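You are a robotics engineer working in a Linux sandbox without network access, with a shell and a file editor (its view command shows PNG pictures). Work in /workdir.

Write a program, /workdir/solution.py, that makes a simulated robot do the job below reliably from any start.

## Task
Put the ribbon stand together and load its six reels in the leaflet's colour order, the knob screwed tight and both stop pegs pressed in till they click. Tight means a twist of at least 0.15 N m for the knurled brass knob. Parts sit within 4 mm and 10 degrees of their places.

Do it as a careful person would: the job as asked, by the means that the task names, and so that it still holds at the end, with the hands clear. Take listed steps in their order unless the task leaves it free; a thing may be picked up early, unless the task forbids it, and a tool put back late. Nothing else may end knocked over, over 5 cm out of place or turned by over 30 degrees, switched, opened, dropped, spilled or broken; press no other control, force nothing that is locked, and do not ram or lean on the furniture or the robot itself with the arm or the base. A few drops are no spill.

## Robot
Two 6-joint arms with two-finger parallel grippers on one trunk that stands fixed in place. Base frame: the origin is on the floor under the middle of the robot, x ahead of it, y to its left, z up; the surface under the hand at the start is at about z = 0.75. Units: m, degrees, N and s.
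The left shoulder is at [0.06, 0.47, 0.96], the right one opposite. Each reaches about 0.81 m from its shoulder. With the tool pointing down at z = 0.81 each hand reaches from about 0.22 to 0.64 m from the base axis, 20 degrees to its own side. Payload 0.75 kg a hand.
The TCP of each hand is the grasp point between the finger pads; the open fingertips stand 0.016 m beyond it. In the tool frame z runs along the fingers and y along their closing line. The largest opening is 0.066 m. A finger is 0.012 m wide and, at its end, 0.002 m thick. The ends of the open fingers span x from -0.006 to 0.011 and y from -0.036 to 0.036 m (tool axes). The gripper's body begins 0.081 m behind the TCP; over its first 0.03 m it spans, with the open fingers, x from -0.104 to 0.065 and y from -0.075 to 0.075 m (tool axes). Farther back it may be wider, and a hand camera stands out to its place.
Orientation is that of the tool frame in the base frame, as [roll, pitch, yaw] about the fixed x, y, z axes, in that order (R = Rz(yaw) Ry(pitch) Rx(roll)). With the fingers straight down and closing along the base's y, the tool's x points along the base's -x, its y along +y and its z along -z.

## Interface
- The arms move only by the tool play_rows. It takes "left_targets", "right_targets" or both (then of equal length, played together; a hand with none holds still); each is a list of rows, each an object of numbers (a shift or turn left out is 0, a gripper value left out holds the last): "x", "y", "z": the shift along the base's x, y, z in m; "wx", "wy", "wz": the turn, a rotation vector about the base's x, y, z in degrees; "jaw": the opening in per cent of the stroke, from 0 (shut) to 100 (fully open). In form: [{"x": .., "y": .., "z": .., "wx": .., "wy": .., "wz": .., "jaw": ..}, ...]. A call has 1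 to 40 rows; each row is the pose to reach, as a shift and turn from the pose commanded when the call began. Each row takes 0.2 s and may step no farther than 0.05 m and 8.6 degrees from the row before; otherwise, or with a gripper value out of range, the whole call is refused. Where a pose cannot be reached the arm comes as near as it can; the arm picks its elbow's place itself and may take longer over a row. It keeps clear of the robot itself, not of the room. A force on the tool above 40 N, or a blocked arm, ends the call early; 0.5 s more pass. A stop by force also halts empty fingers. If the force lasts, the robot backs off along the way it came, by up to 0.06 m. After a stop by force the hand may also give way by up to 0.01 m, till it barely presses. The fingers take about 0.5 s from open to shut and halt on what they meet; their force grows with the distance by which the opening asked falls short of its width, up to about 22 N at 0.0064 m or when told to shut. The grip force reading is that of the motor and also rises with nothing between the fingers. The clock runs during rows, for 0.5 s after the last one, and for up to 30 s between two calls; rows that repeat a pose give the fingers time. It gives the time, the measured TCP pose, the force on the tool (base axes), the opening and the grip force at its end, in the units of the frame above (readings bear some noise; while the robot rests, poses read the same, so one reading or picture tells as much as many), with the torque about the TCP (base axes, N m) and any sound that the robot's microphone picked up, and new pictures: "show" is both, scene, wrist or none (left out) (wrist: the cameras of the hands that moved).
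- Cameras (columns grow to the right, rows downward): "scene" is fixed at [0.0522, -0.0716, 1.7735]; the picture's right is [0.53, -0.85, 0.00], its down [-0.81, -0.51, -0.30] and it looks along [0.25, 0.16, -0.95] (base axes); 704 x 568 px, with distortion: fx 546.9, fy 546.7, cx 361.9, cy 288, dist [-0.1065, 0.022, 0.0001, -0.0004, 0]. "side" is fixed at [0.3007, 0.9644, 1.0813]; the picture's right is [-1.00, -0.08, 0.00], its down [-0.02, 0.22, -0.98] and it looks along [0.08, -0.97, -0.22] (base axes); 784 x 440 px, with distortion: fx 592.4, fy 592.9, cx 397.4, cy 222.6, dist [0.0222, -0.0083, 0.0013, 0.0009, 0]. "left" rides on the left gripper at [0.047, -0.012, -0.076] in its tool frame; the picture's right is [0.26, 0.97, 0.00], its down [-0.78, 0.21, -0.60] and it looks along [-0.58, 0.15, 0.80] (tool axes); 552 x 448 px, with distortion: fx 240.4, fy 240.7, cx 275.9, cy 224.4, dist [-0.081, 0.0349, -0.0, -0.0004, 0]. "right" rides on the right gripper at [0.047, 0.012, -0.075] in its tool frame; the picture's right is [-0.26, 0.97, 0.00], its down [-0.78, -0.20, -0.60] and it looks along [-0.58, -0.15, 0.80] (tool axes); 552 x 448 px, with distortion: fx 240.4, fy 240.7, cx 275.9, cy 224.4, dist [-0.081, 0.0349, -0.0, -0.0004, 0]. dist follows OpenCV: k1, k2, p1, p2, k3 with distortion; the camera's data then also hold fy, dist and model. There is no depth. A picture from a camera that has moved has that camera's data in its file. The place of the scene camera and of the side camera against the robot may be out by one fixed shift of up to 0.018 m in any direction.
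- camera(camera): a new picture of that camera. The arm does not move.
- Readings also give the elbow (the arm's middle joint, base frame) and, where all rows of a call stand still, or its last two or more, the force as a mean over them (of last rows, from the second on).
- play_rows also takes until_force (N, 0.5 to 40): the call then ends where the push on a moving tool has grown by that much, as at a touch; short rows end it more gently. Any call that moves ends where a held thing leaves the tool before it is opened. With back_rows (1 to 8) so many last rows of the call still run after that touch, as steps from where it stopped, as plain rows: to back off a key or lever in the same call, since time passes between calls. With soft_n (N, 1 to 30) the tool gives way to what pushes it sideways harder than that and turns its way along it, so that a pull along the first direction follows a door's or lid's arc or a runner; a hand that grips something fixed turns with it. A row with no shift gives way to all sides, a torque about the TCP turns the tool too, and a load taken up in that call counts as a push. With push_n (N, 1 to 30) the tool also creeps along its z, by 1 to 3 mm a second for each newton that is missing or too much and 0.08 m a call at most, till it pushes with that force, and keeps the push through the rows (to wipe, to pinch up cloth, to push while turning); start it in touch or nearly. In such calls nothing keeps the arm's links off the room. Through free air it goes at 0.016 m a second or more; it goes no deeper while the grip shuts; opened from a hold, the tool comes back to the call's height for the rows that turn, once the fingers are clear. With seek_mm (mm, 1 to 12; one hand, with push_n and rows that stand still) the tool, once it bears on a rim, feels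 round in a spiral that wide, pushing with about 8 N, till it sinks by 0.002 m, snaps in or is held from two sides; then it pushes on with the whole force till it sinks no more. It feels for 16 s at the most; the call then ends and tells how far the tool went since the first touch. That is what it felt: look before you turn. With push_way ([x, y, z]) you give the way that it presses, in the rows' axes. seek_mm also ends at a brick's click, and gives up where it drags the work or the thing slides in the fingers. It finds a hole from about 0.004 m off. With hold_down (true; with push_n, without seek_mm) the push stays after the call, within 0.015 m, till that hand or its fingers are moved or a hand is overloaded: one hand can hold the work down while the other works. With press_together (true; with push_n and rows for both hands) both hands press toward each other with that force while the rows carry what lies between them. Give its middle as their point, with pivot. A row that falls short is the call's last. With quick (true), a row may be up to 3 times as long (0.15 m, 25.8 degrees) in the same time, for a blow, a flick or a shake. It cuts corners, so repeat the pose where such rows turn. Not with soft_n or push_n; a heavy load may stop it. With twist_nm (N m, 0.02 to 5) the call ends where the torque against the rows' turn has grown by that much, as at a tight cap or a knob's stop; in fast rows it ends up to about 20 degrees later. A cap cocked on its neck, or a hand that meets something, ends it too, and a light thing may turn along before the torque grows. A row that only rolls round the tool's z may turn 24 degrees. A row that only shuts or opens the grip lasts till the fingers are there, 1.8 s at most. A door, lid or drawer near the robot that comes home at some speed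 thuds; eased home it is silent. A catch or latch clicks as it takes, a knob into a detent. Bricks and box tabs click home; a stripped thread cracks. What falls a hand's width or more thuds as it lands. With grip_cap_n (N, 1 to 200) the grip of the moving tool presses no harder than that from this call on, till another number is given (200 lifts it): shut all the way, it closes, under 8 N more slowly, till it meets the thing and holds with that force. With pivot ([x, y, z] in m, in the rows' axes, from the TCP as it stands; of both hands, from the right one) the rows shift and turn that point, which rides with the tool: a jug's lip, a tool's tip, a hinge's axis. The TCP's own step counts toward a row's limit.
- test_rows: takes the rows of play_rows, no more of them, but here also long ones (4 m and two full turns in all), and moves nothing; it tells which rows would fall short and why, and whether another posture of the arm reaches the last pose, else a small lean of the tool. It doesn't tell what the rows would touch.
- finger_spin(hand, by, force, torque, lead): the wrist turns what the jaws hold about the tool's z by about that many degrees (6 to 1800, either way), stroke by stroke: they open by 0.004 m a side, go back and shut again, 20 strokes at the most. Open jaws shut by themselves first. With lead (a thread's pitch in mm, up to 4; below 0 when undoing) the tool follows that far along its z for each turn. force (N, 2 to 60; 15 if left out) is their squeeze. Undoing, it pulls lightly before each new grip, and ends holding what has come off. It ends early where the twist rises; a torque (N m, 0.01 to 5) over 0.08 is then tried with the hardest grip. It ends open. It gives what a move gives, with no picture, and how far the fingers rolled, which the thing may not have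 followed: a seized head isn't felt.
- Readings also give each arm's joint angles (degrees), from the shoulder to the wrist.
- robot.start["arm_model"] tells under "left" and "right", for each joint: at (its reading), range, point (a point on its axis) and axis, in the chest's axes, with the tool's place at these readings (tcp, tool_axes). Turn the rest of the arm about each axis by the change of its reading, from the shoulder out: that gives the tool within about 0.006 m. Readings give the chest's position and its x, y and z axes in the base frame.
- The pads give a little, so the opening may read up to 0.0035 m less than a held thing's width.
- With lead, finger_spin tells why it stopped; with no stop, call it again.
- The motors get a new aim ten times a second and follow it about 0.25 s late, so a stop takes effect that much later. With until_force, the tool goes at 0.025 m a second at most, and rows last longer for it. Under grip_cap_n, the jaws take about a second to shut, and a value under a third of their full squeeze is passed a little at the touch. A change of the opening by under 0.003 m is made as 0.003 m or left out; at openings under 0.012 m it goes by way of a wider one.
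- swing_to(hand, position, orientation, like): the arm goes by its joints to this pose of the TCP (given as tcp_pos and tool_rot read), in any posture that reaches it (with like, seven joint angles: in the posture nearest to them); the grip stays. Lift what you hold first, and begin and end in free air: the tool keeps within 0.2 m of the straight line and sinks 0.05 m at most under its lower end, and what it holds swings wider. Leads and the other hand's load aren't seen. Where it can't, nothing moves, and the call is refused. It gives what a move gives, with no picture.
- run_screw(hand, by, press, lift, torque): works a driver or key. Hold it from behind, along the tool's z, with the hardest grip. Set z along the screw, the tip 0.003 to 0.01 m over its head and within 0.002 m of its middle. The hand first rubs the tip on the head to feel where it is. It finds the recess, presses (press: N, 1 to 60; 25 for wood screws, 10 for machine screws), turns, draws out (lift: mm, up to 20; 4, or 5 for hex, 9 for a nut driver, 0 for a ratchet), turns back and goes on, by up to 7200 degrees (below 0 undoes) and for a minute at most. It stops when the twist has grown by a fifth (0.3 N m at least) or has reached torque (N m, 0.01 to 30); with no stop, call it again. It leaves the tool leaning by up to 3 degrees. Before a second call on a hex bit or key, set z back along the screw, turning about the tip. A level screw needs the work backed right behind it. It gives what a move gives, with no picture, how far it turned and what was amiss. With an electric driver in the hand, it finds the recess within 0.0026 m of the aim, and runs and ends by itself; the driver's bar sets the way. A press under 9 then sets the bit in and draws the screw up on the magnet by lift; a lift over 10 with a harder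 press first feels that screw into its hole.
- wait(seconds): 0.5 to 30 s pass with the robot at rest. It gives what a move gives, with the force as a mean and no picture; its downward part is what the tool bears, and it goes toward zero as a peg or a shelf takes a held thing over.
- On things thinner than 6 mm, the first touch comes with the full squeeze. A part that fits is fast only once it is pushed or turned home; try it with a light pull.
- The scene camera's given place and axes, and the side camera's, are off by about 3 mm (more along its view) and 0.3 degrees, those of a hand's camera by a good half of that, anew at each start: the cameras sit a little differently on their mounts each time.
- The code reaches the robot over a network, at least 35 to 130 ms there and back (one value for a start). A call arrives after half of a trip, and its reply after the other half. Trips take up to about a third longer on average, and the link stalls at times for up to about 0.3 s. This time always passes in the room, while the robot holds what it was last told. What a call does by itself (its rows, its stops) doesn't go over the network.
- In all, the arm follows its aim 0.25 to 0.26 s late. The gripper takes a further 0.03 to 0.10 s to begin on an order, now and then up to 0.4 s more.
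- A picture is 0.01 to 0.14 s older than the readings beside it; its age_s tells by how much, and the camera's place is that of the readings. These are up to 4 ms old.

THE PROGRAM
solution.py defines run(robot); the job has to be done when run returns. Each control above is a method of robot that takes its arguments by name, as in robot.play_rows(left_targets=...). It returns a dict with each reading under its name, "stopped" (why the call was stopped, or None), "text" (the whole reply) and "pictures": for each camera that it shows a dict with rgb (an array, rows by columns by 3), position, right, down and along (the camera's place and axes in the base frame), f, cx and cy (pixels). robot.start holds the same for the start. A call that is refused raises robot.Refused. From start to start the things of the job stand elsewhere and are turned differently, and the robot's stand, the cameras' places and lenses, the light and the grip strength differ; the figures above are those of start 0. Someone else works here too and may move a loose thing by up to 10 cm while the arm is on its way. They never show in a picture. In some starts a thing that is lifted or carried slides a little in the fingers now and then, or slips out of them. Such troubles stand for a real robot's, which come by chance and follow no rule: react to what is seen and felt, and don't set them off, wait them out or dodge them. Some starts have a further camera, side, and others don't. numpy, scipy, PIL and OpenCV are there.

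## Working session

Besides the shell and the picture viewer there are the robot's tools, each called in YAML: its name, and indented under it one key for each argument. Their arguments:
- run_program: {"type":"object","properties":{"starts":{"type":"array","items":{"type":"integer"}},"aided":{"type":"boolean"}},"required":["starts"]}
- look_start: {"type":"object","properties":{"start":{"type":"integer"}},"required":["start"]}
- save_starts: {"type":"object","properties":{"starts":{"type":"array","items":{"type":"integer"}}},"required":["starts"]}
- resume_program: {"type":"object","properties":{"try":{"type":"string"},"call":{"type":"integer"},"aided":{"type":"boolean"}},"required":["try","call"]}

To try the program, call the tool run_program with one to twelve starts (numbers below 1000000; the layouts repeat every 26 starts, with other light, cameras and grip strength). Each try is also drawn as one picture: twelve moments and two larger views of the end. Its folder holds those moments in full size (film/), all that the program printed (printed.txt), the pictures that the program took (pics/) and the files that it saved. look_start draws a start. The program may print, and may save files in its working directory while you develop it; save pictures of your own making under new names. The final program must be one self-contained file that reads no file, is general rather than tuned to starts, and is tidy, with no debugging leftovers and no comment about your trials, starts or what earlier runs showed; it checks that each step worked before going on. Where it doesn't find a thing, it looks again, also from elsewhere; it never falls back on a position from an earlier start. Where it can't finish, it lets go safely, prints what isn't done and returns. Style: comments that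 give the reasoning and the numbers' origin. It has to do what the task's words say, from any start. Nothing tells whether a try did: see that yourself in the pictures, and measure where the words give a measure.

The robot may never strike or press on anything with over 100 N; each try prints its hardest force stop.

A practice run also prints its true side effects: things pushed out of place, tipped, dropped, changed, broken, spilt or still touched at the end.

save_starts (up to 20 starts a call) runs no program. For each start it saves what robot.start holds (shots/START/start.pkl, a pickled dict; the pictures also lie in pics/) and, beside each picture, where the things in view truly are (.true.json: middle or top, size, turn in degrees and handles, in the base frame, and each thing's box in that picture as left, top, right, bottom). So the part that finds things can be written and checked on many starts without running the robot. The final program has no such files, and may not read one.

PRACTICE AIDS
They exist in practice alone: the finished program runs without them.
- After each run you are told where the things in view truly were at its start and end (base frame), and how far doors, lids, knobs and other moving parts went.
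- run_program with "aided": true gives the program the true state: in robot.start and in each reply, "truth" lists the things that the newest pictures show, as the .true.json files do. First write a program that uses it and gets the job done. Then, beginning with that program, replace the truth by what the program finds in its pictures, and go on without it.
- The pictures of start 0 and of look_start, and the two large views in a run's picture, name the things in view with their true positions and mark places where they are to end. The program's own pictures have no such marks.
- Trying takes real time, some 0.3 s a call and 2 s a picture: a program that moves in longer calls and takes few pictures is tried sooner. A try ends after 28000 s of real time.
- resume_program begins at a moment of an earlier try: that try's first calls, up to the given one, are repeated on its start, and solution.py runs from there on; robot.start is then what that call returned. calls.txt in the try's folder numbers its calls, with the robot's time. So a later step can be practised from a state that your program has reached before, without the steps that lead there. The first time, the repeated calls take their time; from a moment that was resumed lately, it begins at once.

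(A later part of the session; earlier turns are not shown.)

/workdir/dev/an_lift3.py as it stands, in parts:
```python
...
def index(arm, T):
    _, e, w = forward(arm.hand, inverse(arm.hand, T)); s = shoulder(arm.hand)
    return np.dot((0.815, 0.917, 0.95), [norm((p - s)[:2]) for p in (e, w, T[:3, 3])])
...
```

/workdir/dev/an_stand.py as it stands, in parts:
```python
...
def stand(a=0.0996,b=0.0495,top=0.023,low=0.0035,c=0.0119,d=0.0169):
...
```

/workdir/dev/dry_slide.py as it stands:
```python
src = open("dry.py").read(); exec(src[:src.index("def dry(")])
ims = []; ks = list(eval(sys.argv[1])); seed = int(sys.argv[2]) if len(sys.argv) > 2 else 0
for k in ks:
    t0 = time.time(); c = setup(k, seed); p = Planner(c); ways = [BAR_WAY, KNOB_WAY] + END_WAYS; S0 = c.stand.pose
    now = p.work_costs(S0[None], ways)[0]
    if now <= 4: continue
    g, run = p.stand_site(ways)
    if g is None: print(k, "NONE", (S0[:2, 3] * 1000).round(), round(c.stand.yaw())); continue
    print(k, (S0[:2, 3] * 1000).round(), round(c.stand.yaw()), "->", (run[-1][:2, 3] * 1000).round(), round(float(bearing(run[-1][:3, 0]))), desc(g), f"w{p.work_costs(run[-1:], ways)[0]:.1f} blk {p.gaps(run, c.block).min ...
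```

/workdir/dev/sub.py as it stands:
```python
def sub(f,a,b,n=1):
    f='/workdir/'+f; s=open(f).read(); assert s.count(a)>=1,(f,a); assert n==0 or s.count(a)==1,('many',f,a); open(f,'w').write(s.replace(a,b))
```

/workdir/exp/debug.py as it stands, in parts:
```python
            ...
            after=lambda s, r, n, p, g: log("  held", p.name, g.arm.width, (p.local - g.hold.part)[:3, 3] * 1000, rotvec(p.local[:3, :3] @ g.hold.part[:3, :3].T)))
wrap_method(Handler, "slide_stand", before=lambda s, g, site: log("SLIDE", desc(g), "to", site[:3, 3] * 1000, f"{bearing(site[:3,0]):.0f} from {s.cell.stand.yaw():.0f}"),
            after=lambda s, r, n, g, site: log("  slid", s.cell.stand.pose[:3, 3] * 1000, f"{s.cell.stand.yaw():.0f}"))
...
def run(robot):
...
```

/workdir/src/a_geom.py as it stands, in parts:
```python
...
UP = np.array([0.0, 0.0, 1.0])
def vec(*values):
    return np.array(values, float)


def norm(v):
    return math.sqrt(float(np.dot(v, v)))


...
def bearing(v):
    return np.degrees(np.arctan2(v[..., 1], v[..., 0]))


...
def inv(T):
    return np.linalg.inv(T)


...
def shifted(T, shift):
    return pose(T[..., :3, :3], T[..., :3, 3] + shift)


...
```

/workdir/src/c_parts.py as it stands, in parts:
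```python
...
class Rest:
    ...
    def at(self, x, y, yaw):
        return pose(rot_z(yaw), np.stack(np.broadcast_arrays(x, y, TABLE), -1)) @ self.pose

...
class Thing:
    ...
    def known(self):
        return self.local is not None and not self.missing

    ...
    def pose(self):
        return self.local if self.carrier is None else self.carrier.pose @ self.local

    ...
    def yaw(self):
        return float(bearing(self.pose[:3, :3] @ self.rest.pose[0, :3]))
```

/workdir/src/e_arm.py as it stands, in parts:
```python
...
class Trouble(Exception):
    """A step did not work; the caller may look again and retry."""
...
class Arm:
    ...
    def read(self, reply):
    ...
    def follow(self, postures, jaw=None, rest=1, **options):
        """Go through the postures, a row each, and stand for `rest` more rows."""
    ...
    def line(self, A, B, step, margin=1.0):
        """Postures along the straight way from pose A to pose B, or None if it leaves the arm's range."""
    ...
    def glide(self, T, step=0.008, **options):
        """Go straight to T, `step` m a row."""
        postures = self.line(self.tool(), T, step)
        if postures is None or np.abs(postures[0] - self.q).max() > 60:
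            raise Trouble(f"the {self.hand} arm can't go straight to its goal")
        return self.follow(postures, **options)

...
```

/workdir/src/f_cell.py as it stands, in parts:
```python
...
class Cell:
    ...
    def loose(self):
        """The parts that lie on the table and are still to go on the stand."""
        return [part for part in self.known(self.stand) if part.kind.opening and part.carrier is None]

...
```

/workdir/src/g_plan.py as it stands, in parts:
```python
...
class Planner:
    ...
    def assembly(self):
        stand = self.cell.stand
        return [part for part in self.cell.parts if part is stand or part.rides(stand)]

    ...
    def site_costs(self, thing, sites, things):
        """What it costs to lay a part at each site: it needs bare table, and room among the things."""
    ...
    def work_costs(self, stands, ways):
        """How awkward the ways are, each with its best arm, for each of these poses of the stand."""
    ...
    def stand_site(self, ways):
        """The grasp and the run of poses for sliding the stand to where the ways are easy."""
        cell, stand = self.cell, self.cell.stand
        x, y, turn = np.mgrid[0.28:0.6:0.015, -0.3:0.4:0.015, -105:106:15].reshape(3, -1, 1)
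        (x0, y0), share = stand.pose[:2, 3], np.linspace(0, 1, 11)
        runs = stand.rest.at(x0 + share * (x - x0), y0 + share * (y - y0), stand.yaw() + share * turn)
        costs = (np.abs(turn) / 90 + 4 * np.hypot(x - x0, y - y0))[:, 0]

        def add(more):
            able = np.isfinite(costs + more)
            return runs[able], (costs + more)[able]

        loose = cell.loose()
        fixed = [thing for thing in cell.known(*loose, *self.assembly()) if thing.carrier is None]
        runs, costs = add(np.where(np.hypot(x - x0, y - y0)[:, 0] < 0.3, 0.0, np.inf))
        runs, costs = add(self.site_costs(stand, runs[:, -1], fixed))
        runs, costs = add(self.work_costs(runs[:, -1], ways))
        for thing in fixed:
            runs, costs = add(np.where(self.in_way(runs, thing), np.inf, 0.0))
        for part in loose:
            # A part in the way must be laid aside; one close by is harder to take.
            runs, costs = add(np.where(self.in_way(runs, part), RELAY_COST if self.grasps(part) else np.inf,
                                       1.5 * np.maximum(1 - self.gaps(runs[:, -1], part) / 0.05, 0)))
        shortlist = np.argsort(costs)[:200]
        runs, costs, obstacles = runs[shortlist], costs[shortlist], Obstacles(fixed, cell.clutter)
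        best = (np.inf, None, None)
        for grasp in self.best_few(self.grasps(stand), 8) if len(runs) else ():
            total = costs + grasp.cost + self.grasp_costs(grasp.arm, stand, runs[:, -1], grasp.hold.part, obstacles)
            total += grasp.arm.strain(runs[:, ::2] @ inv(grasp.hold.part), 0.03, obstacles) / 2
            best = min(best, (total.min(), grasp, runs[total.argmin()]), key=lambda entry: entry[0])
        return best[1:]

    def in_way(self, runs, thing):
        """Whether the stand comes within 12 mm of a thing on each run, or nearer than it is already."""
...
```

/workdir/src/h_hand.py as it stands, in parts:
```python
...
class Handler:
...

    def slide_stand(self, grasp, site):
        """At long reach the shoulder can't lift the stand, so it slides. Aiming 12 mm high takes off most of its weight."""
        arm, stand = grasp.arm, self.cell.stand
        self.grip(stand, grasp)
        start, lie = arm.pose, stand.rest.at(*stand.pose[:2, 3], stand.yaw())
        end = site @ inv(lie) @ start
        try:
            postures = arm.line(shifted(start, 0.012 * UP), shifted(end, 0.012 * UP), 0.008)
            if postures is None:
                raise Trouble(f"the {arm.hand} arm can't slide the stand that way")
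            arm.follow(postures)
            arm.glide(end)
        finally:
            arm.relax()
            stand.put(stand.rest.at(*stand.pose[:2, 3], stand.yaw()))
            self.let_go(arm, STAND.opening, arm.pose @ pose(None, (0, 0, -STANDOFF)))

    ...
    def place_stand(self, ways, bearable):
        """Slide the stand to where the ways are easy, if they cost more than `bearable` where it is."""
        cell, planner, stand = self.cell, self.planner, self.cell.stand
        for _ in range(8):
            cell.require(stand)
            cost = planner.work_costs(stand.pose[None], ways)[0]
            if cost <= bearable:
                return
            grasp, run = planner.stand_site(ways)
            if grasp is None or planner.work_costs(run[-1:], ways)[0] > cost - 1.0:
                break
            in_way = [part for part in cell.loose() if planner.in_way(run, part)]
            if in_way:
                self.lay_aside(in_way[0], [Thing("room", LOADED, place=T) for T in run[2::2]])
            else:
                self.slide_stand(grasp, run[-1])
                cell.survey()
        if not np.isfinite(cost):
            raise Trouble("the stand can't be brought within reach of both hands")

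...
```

```bash
cd /workdir; python3 - <<'EOF'
import sys; sys.path.insert(0, "dev")
from sub import sub
f = "src/g_plan.py"
s = open(f).read()
a, b = s.index("        x, y, turn = np.mgrid[0.28:0.6"), s.index("        for thing in fixed:\n            runs, costs = add")
s = s[:a] + '''        loose = cell.loose()
        fixed = [thing for thing in cell.known(*loose, *self.assembly()) if thing.carrier is None]
        start = vec(*stand.pose[:2, 3], stand.yaw())
        moves = np.mgrid[0.28:0.6:0.015, -0.3:0.4:0.015, -105:106:15].reshape(3, -1).T - start * (1, 1, 0)
        moves = moves[np.linalg.norm(moves[:, :2], axis=1) < 0.3]
        sites = stand.rest.at(*(start + moves).T)
        costs = np.abs(moves[:, 2]) / 90 + 4 * np.linalg.norm(moves[:, :2], axis=1) + self.site_costs(stand, sites, fixed)
        costs[np.isfinite(costs)] += 1.5 * self.work_costs(sites[np.isfinite(costs)], ways)
        moves, costs = moves[np.isfinite(costs)], costs[np.isfinite(costs)]
        # It goes straight, or to get round something, first along x or y alone.
        even = np.linspace(0, 1, 13)
        early, late = np.minimum(2 * even, 1), np.maximum(2 * even - 1, 0)
        shares = np.stack([np.column_stack(parts) for parts in ((even,) * 3, (early, late, late), (late, early, late))])
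        runs = stand.rest.at(*np.moveaxis(start + (moves[:, None, None] * shares).reshape(-1, len(even), 3), -1, 0))
        costs = (costs[:, None] + (0.0, 0.3, 0.3)).ravel()

        def add(more):
            able = np.isfinite(costs + more)
            return runs[able], (costs + more)[able]

''' + s[b:]
open(f, "w").write(s)
f = "src/h_hand.py"
sub(f, "def slide_stand(self, grasp, site):", "def slide_stand(self, grasp, run):")
sub(f, '''        start, lie = arm.pose, stand.rest.at(*stand.pose[:2, 3], stand.yaw())
        end = site @ inv(lie) @ start
        try:
            postures = arm.line(shifted(start, 0.012 * UP), shifted(end, 0.012 * UP), 0.008)
            if postures is None:
                raise Trouble(f"the {arm.hand} arm can't slide the stand that way")
            arm.follow(postures)
            arm.glide(end)
''', '''        tools = run @ inv(stand.rest.at(*stand.pose[:2, 3], stand.yaw())) @ arm.pose
        try:
            legs = [arm.line(shifted(A, 0.012 * UP), shifted(B, 0.012 * UP), 0.008) for A, B in zip(tools, tools[1:])]
            if not all(legs):
                raise Trouble(f"the {arm.hand} arm can't slide the stand that way")
            arm.follow(sum(legs, []))
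            arm.glide(tools[-1])
''')
sub(f, "self.slide_stand(grasp, run[-1])", "self.slide_stand(grasp, run)")
sub("exp/debug.py", '''"to", site[:3, 3] * 1000, f"{bearing(site[:3,0]):.0f} from''', '''"via", site[6, :2, 3] * 1000, "to", site[-1, :3, 3] * 1000, f"{bearing(site[-1,:3,0]):.0f} from''')
sub("dev/dry_slide.py", '"->", (run[-1]', '(run[6][:2, 3] * 1000).round(), "->", (run[-1]')
EOF
cd dev; (python3 dry_slide.py "(1,2,6,11,12)" 1 > /tmp/a.txt 2>&1 &  python3 dry_slide.py "(1,16,17,18,19)" 2 > /tmp/b.txt 2>&1; wait); cat /tmp/a.txt /tmp/b.txt; cd ..; awk '$1>=60 && $1<=125' runs/035_start34/log.txt | grep -E "sight|advance|!!!|held|settle|>>" | sed -E 's/ +/ /g; s/\[ /[/g' | cut -c1-165 | head -32
```

```text
1 NONE [582. -17.] -179
2 [568.  32.] -88 [522.  76.] -> [475. 120.] -88 lt45 w1.5 blk 17 ['knob', 'stop p'] 8s
6 [596.  60.] 106 [596. 180.] -> [490. 180.] 76 lt45 w1.8 blk 20 ['blue r', 'stop p'] 4s
11 [497.  -4.] 89 [501.  73.] -> [505. 150.] 89 lt45 w3.7 blk 81 ['purple'] 1s
12 [544. -16.] 114 [517.  67.] -> [490. 150.] 84 lt45 w1.4 blk 36 ['purple', 'blue r'] 2s
1 NONE [582. -17.] -179
16 [499.  46.] 82 [487.  83.] -> [475. 120.] 82 lt30 w1.6 blk 51 ['knob'] 4s
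17 [516.  -2.] -99 [430.  -2.] -> [430.  90.] -84 lt45 w0.8 blk 13 ['blue r', 'cross '] 3s
18 [534. -28.] -4 [460.  91.] -> [385. 210.] 86 lt45 w1.7 blk 25 ['purple', 'blue r'] 3s
19 [552.  92.] -90 [490.  92.] -> [490. 135.] -90 lt30 w2.0 blk 25 [] 1s
 63 150.7 settle True 5 [0.2 -0. -0.2] 0.1 q [57.6 24.7 109.6 10. 41.6 -63.2]
 67 153.9 settle True 3 [-0.1 -0.7 0.3] 0.2 q [58.4 29.1 109.1 11.2 37.5 -64.2]
 70 157.6 held cross bar 0.0194 [0.8 -0.1 -1.7] [0.7 -0.2 -0.2]
 72 161.3 sight cross bar [-1.1 -1. 178. ] z[0.8 -0.6 57.3] x[57.3 0.6 -0.8] TRUE [1. -1. 174.] y-180 t1
 74 163.1 sight cross bar [0.1 22.7 159.4] z[-0. 0.4 57.3] x[57.3 0.1 0. ] TRUE [1.6 22. 158. ] y-180 t0
 76 165.2 sight cross bar [-2.1 -24.2 162.6] z[0.5 0.3 57.3] x[57.3 -0.4 -0.5] TRUE [0.4 -23. 158. ] y-180 t1
 81 169.7 settle True 5 [0. 0.1 -0.8] 0.1 q [42.9 38. 61. 5.1 76. -55.7]
 82 171.2 !!! cross bar: the cross bar does not go on
 90 189.3 sight cross bar [-1.8 -0. 180. ] z[1.2 0.4 57.3] x[57.3 -1. -1.2] TRUE [1. 0. 174.] y-180 t5
 92 191.1 sight cross bar [2.2 22.5 157.5] z[4.1 0.3 57.2] x[57.1 1.1 -4.1] TRUE [3.6 22.1 156. ] y-179 t4
 94 193.3 sight cross bar [-2.4 -24.2 161.5] z[0.3 -0.3 57.3] x[57.3 -0.5 -0.3] TRUE [0.4 -23. 157. ] y179 t1
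 103 201.3 settle True 9 [-0.1 0. 0.3] 0.3 q [41.3 35. 66.8 10.1 70.2 -59.8]
 104 202.9 !!! cross bar: the cross bar does not go on
 112 221.0 sight cross bar [4.1 1.6 174.7] z[0.1 2.7 57.2] x[57.3 -1.2 -0.1] TRUE [-0. 1. 177.] y179 t11
 114 222.7 sight cross bar [-1.1 21.4 162.4] z[2.8 0.1 57.2] x[57.2 0. -2.8] TRUE [-3.4 20.9 164. ] y-179 t12
 116 224.8 sight cross bar [-3.6 -25.9 162.7] z[-0.4 -0.9 57.3] x[57.3 -0.8 0.4] TRUE [-3.6 -25.1 160. ] y-179 t9
 121 229.7 settle True 5 [0.1 -0. 0.8] 0.3 q [41.1 32. 72.2 11.2 64.6 -60.4]
 122 231.2 advance lag [0.6 -1.3 1.7] F [1.3 -3.9 4.7]
 123 233.6 !!! cross bar: the cross bar does not go on
```

```bash
cd /workdir; awk '$1>=95 && $1<=170' runs/038_start13/log.txt | grep -E "sight|advance|!!!|held|>>|fit measure" | sed -E 's/ +/ /g; s/\[ /[/g' | cut -c1-165 | head -24; awk '$1>=170 && $1<=272' runs/038_start13/log.txt | grep -E "wind|regrip|!!!|seen_on|>>" | sed -E 's/ +/ /g; s/\[ /[/g; s/; the commanded.*//' | cut -c1-150 | tail -24
```

```text
 102 211.3 fit measure_hold knob pic 102 share 0.99 n 34 off [0.1 -0.3 0.6] [0.2 0. -0. ]
 102 211.3 held knob 0.0214 [0.1 -0.3 -0.9] [-0.2 -0.3 0. ]
 105 217.2 fit measure_hold knob pic 105 share 1.00 n 31 off [-0.1 -0.2 0.3] [-1.9 -1.2 0. ]
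 125 248.6 fit measure_hold knob pic 125 share 1.00 n 40 off [0.4 -0.6 -0.8] [1. -0.3 -0. ]
 125 248.6 held knob 0.022 [0.3 0.1 0.8] [-0.8 0.7 0. ]
 127 252.8 fit measure_hold knob pic 127 share 1.00 n 32 off [0. 0. 0.] [0.3 0.2 -0. ]
 127 252.8 sight knob [-1.5 0.6 178.4] z[0.2 0.4 57.3] x[41.1 39.9 -0.4] TRUE [-1. -0.1 178. ] y-77 t1
 129 254.8 fit measure_hold knob pic 129 share 0.96 n 32 off [-0. -0. 0.] [-0.1 -0.3 0. ]
 129 254.8 sight knob [-17.1 14.9 160. ] z[-0.1 0. 57.3] x[40.1 40.9 0. ] TRUE [-17.1 13.8 160. ] y-76 t1
 131 257.1 fit measure_hold knob pic 131 share 0.97 n 27 off [-0. 0.1 0. ] [0. 0.2 0. ]
 131 257.1 sight knob [16.1 -17.5 161.2] z[-0. -0.1 57.3] x[40.4 40.7 0.1] TRUE [15.7 -18. 161. ] y-77 t1
 137 263.9 advance lag [-0.2 0.2 4.6] F [5.3 -5.4 16.2]
 138 263.9 fit measure_hold knob pic 138 share 0.94 n 26 off [-0.2 0.2 0.5] [0.6 0.2 0. ]
 138 263.9 sight knob [-0.3 -3.2 150.4] z[0.1 0. 57.3] x[40.7 40.3 -0.1] TRUE [0.3 -2. 149. ] y-77 t1
 138 263.9 !!! knob: the knob does not go onto the stud
 146 281.0 fit measure_hold knob pic 146 share 0.97 n 32 off [0.1 -0. -0.1] [0.1 0.1 0. ]
 146 281.0 sight knob [-0.4 1.8 178.1] z[0.3 0.2 57.3] x[40.5 40.6 -0.3] TRUE [-0.4 3. 177. ] y-77 t1
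 148 282.9 fit measure_hold knob pic 148 share 1.00 n 35 off [-0.2 0.1 0.4] [-1. -0.6 0. ]
 148 282.9 sight knob [-15.6 17.1 159.1] z[-0.8 -0.5 57.3] x[40.1 40.9 0.9] TRUE [-15.5 17. 158. ] y-77 t1
 150 285.2 fit measure_hold knob pic 150 share 0.95 n 28 off [0. -0.1 -0.2] [0. -0.1 0. ]
 150 285.2 sight knob [14.7 -15.8 160.7] z[-0.1 -0.4 57.3] x[40.4 40.6 0.4] TRUE [14.4 -16.2 160. ] y-77 t1
 158 293.6 advance lag [-0.6 0.4 1.3] F [4.4 -4.5 14.1]
 159 293.6 fit measure_hold knob pic 159 share 0.92 n 27 off [-0.3 0.2 0.6] [-0.4 -0.3 0. ]
 159 293.6 sight knob [-0.6 -0.6 147. ] z[-0.5 -0.5 57.3] x[40.9 40.1 0.7] TRUE [0. 0. 145.] y-77 t0
 186 353.5 wind 5 q6 -157 tq 0.05 F [4.5 -4.5 9.3] w 0.0214 [449. 125.6 891.2] h 144.1
 195 364.7 regrip stand [447.8 126. 750.1] -98.3 knob in tool [4.5 -0. 14.2] TRUE [0. 0. 143.] y-142 t0 [0.449, 0.119, 0.82] y-99 t0
 196 370.3 wind 5 q6 3 tq 0.02 F [-10. 9.2 8.3] w 0.0214 [449.2 125.4 892.2] h 143.2
 197 375.6 wind 5 q6 -158 tq 0.05 F [2.3 -2.2 8.2] w 0.0214 [447.8 125.5 891.3] h 143.2
 206 387.0 regrip stand [448.7 124.1 754. ] -99.4 knob in tool [4.2 -0.3 13.8] TRUE [0. -0. 142.] y-111 t0 [0.448, 0.119, 0.82] y-100 t0
 207 392.2 wind 5 q6 4 tq 0.03 F [-12.3 13. 7.4] w 0.0216 [450.8 125.4 895.8] h 142.3
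 208 397.5 wind 5 q6 -157 tq 0.01 F [4.6 -4.3 9. ] w 0.0216 [449.6 124.8 893.5] h 142.3
 217 408.8 regrip stand [446.6 125.6 749.9] -99.1 knob in tool [5.1 0.5 13.4] TRUE [0. -0. 141.] y-80 t0 [0.448, 0.119, 0.82] y-100 t0
 218 414.5 wind 5 q6 4 tq 0.0 F [-10.8 10. 6.5] w 0.0216 [449.1 123.9 889.8] h 141.4
 219 420.1 wind 5 q6 -157 tq 0.02 F [6.1 -6.4 9. ] w 0.0214 [447.3 124.5 888.1] h 141.4
 228 431.5 regrip stand [447. 124.3 750.1] -105.4 knob in tool [3.8 0.8 14.1] TRUE [0. 0. 141.] y-44 t0 [0.448, 0.118, 0.82] y-106 t0
 229 437.6 wind 5 q6 3 tq 0.01 F [-5.1 5.7 8.7] w 0.0218 [450.6 123.2 889.8] h 140.5
 230 442.8 wind 5 q6 -158 tq 0.04 F [0.9 -1.5 5.6] w 0.0216 [450.5 123.3 888.6] h 140.5
 239 454.2 regrip stand [448.9 123.3 749.8] -107.2 knob in tool [4.8 1.6 13.9] TRUE [0. -0. 140.] y-10 t0 [0.45, 0.117, 0.82] y-108 t0
 240 457.6 >> play_rows ['stopped in row 12 (left hand): the torque grew by the amount asked
 241 458.5 wind 5 q6 92 tq 0.03 F [-3.2 2.4 -0.1] w 0.0216 [451.4 124.6 888.3] h 139.6
 251 468.0 regrip stand [450.6 123.2 750.5] -107.0 knob in tool [4.3 0.5 14. ] TRUE [0. 0. 139.] y-85 t0 [0.451, 0.117, 0.82] y-108 t0
 252 469.3 >> play_rows ['stopped in row 3 (left hand): the torque grew by the amount asked
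 253 470.1 wind 5 q6 159 tq 0.02 F [-2.2 2. -1.8] w 0.0216 [450.9 123.6 890.4] h 139.5
 261 478.8 regrip stand [450.9 123.4 750.5] -107.0 knob in tool [4.4 0.3 13.8] TRUE [0. 0. 139.] y-90 t0 [0.451, 0.117, 0.82] y-108 t0
 262 481.1 >> play_rows ['stopped in row 5 (left hand): the torque grew by the amount asked
 263 482.0 wind 5 q6 150 tq 0.03 F [1.4 -2. 0.6] w 0.0216 [455.3 122. 890.2] h 139.5
 268 488.6 fit seen_on_stand cross bar pic 268 share 0.28 n 44 off [-1.5 -0.9 -1.9] [0. -0. -0.5]
 268 488.6 !!! knob: the cross bar can't be made out on the stand
```

```bash
cd /workdir; wc -l src/*.py; cat dev/build.sh
```

```text
   158 src/a_geom.py
   373 src/b_fit.py
   242 src/c_parts.py
   201 src/d_find.py
   396 src/e_arm.py
   286 src/f_cell.py
   191 src/g_plan.py
   173 src/h_hand.py
   440 src/i_job.py
    17 src/z_main.py
  2477 total
#!/bin/bash
cd /workdir
cat src/[a-z]_*.py "$@" > solution.py
python3 -m py_compile solution.py && wc -l solution.py
```

```bash
cd /workdir; cat src/g_plan.py
```

```text
# ---------------------------------------------------------------------------
# Planning: which hand takes a part how, where it is handed over, and where the stand must stand.
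# ---------------------------------------------------------------------------
STANDOFF = 0.07         # a hand looks at a part from this far back along its fingers
LIFT = 0.05             # and lifts it this far, over the other parts
PEEK = 0.022            # a held part hides the stud, so the hand looks past it from either side
RELAY_COST = 2.5        # putting a part down and taking it again, on the scale of Arm.strain

# A way holds a part's poses (stand axes) as it goes on, once for each turn that the part is free to make.
Way = namedtuple("Way", "kind poses costs")
Grasp = namedtuple("Grasp", "cost arm site hold")


def stud_way(kind, turns, height):
    """Down over the stud, for a part of that height."""
    top = STUD_TOP + height / 2
    run = pose(None, [(0, 0, top + 0.03), (0, PEEK, top + 0.012), (0, -PEEK, top + 0.012), (0, 0, SEAT + 0.024)])
    return Way(kind, pose(rot_z(vec(*turns)))[:, None] @ run, np.zeros(len(turns)))


def end_way(kind, turn, points):
    """At an end of the bar, turned as `turn` says or up to 30 degrees off that about the part's axis."""
    spins = vec(0, 15, -15, 30, -30)
    return Way(kind, pose((turn @ rot_z(spins))[:, None], points), np.abs(spins) / 15)


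def reel_way(end, place):
    return end_way(REEL, frame((end, 0, 0), -UP), [(end * x, 0, BAR_AXIS) for x in (0.16, place + 0.015)])


def peg_way(end):
    seated = BAR_AXIS + ROD_RADIUS + PEG_HEAD / 2
    return end_way(PEG, frame(UP, (end, 0, 0)), [(end * (PEG_HOLE + 0.02), 0, seated + 0.03), (end * PEG_HOLE, 0, seated)])


BAR_WAY = stud_way(BAR, (0, 180), HUB_HEIGHT)
KNOB_WAY = stud_way(KNOB, range(0, 360, 45), KNOB_HEIGHT)
END_WAYS = [way for end in (-1, 1) for way in (reel_way(end, REEL_PLACES[0]), peg_way(end))]


class Planner:
    def __init__(self, cell):
        self.cell = cell
        self.failures = Counter()       # a grasp that has failed gives way to the next best

    def way_costs(self, arm, way, part, stands, obstacles):
        """The cost of each turn of a way, for a part that lies so in the hand, at one stand pose or many."""
        return arm.strain(stands[..., None, None, :, :] @ way.poses @ inv(part), way.kind.opening, obstacles) + way.costs

    def best_turn(self, arm, way, part):
        """The cost and the end pose of the best turn of a way, with the stand where it is."""
        costs = self.way_costs(arm, way, part, self.cell.stand.pose, self.cell.obstacles(*self.assembly()))
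        return costs.min(), way.poses[costs.argmin(), -1]

    def assembly(self):
        stand = self.cell.stand
        return [part for part in self.cell.parts if part is stand or part.rides(stand)]

    def grasp_costs(self, arm, thing, sites, part, obstacles):
        """The cost of taking a part up from each site, or of putting it down there."""
        tools = sites @ inv(part)
        run = [tools @ pose(None, (0, 0, -back)) for back in (0.0, STANDOFF / 2, STANDOFF)] + [shifted(tools, LIFT * UP)]
        return arm.strain(np.stack(run, -3), thing.kind.opening, obstacles)

    def grasps(self, thing, avoid=()):
        """For each arm and hold, the best way to take a part from where it lies."""
        sites = np.array([turned(thing.pose, rot_z(spin)) for spin in thing.rest.spins])
        obstacles, found = self.cell.obstacles(thing, also=avoid), []
        for arm, hold in product(self.cell.arms, thing.rest.holds):
            costs = self.grasp_costs(arm, thing, sites, hold.part, obstacles) + hold.cost
            costs += 0.7 * self.failures[thing, arm, id(hold)]
            if np.isfinite(costs.min()):
                found.append(Grasp(costs.min(), arm, sites[costs.argmin()], hold))
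        return sorted(found, key=lambda grasp: grasp.cost)

    def best_few(self, grasps, count=4):
        return [grasp for arm in self.cell.arms for grasp in [g for g in grasps if g.arm is arm][:count]]

    def onward(self, rest, way):
        """The holds from a rest that lead onto the stand, as grasps with no site."""
        grasps = [Grasp(self.best_turn(arm, way, hold.part)[0] + hold.cost, arm, None, hold)
                  for arm, hold in product(self.cell.arms, rest.holds) if hold.final]
        return sorted((grasp for grasp in grasps if np.isfinite(grasp.cost)), key=lambda grasp: grasp.cost)

    def site_costs(self, thing, sites, things):
        """What it costs to lay a part at each site: it needs bare table, and room among the things."""
        balls = thing.shape.balls
        centres = moved_balls(sites, balls)
        bare = (self.cell.bare[cell_of(centres)] - balls[:, 3]).min(-1)
        room = Obstacles(things, None).clearance(centres, balls[:, 3]).min(-1)
        # A peg may roll, so the edge of the table is kept at a distance.
        return np.where((bare > 0.012) & (room > 0.012), 2 * np.maximum(1 - bare / 0.05, 0) + (1 - room / 0.05), np.inf)

    def lay_down(self, thing, grasps, onward=None, avoid=()):
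        """The best of the grasps and a site to lay the part at, from which one of `onward` takes it up again."""
        rest = thing.rest
        x, y = np.mgrid[0.24:0.66:0.025, -0.45:0.6:0.025].reshape(2, -1, 1)
        sites = rest.at(x, y, vec(*ALL_ROUND))
        costs = self.site_costs(thing, sites, self.cell.known(thing) + list(avoid))
        free = np.isfinite(costs).any(1)
        sites, costs = sites[free], costs[free] + np.linalg.norm(sites[free][..., :3, 3] - thing.pose[:3, 3], axis=-1)
        obstacles = Obstacles([other for other in self.cell.known(thing) if not other.rides(thing)] + list(avoid),
                              self.cell.clutter)
        if onward is not None:
            taking = np.min([np.full(costs.shape, np.inf)] + [
                self.grasp_costs(grasp.arm, thing, sites, grasp.hold.part, obstacles) + grasp.cost
                for grasp in self.best_few(onward, 3)], axis=0)
            costs = costs + np.min([np.roll(taking, -spin // 15, 1) for spin in rest.spins], axis=0)
        sites, costs = sites[np.isfinite(costs)], costs[np.isfinite(costs)]
        best = (np.inf, None, None)
        for grasp in self.best_few(grasps) if len(sites) else ():
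            total = costs + grasp.cost + self.grasp_costs(grasp.arm, thing, sites, grasp.hold.part, obstacles)
            best = min(best, (total.min(), grasp, sites[total.argmin()]), key=lambda entry: entry[0])
        return best

    def fetch(self, thing, way):
        """The grasp to begin with, and the site to lay the part at if that grasp doesn't lead onto the stand."""
        grasps, onward = self.grasps(thing), self.onward(thing.rest, way)
        best = min([(grasp.cost + next_.cost - grasp.hold.cost, grasp, None) for grasp, next_ in product(grasps, onward)
                    if grasp.arm is next_.arm and grasp.hold is next_.hold] + [(np.inf, None, None)],
                   key=lambda entry: entry[0])
        if best[0] > RELAY_COST + 1.0:
            cost, grasp, site = self.lay_down(thing, grasps, onward)
            best = min(best, (cost + RELAY_COST, grasp, site), key=lambda entry: entry[0])
        return best

    def work_costs(self, stands, ways):
        """How awkward the ways are, each with its best arm, for each of these poses of the stand."""
        obstacles = Obstacles([self.cell.leaflet, self.cell.platform], self.cell.clutter)
        costs = np.zeros(len(stands))
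        for way in ways:
            able = np.isfinite(costs)
            part = way.kind.rests[0].holds[0].part
            costs[able] += np.min([self.way_costs(arm, way, part, stands[able], obstacles).min(-1)
                                   for arm in self.cell.arms], axis=0)
        return costs

    def stand_site(self, ways):
        """The grasp and the run of poses for sliding the stand to where the ways are easy."""
        cell, stand = self.cell, self.cell.stand
        loose = cell.loose()
        fixed = [thing for thing in cell.known(*loose, *self.assembly()) if thing.carrier is None]
        start = vec(*stand.pose[:2, 3], stand.yaw())
        moves = np.mgrid[0.28:0.6:0.015, -0.3:0.4:0.015, -105:106:15].reshape(3, -1).T - start * (1, 1, 0)
        moves = moves[np.linalg.norm(moves[:, :2], axis=1) < 0.3]
        sites = stand.rest.at(*(start + moves).T)
        costs = np.abs(moves[:, 2]) / 90 + 4 * np.linalg.norm(moves[:, :2], axis=1) + self.site_costs(stand, sites, fixed)
        costs[np.isfinite(costs)] += 1.5 * self.work_costs(sites[np.isfinite(costs)], ways)
        moves, costs = moves[np.isfinite(costs)], costs[np.isfinite(costs)]
        # It goes straight, or to get round something, first along x or y alone.
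        even = np.linspace(0, 1, 13)
        early, late = np.minimum(2 * even, 1), np.maximum(2 * even - 1, 0)
        shares = np.stack([np.column_stack(parts) for parts in ((even,) * 3, (early, late, late), (late, early, late))])
        runs = stand.rest.at(*np.moveaxis(start + (moves[:, None, None] * shares).reshape(-1, len(even), 3), -1, 0))
        costs = (costs[:, None] + (0.0, 0.3, 0.3)).ravel()

        def add(more):
            able = np.isfinite(costs + more)
            return runs[able], (costs + more)[able]

        for thing in fixed:
            runs, costs = add(np.where(self.in_way(runs, thing), np.inf, 0.0))
        for part in loose:
            # A part in the way must be laid aside; one close by is harder to take.
            runs, costs = add(np.where(self.in_way(runs, part), RELAY_COST if self.grasps(part) else np.inf,
                                       1.5 * np.maximum(1 - self.gaps(runs[:, -1], part) / 0.05, 0)))
        shortlist = np.argsort(costs)[:200]
        runs, costs, obstacles = runs[shortlist], costs[shortlist], Obstacles(fixed, cell.clutter)
        best = (np.inf, None, None)
        for grasp in self.best_few(self.grasps(stand), 8) if len(runs) else ():
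            total = costs + grasp.cost + self.grasp_costs(grasp.arm, stand, runs[:, -1], grasp.hold.part, obstacles)
            total += grasp.arm.strain(runs[:, ::2] @ inv(grasp.hold.part), 0.03, obstacles) / 2
            best = min(best, (total.min(), grasp, runs[total.argmin()]), key=lambda entry: entry[0])
        return best[1:]

    def in_way(self, runs, thing):
        """Whether the stand comes within 12 mm of a thing on each run, or nearer than it is already."""
        if thing.kind.rests[0] is None:
            balls = self.cell.stand.shape.balls
            gaps = Obstacles([thing], None).clearance(moved_balls(runs, balls), balls[:, 3]).min(-1)
        else:
            gaps = self.gaps(runs, thing)
        return gaps.min(-1) < np.minimum(0.012, gaps[..., 0] - 0.001)

    def gaps(self, stands, part):
        """How far a part lies from the stand at each of these poses."""
        balls = part.shape.balls
        centres = moved_balls(inv(stands) @ part.pose, balls)
        return (self.cell.stand.shape.distance(centres) - balls[:, 3]).min(-1)
```

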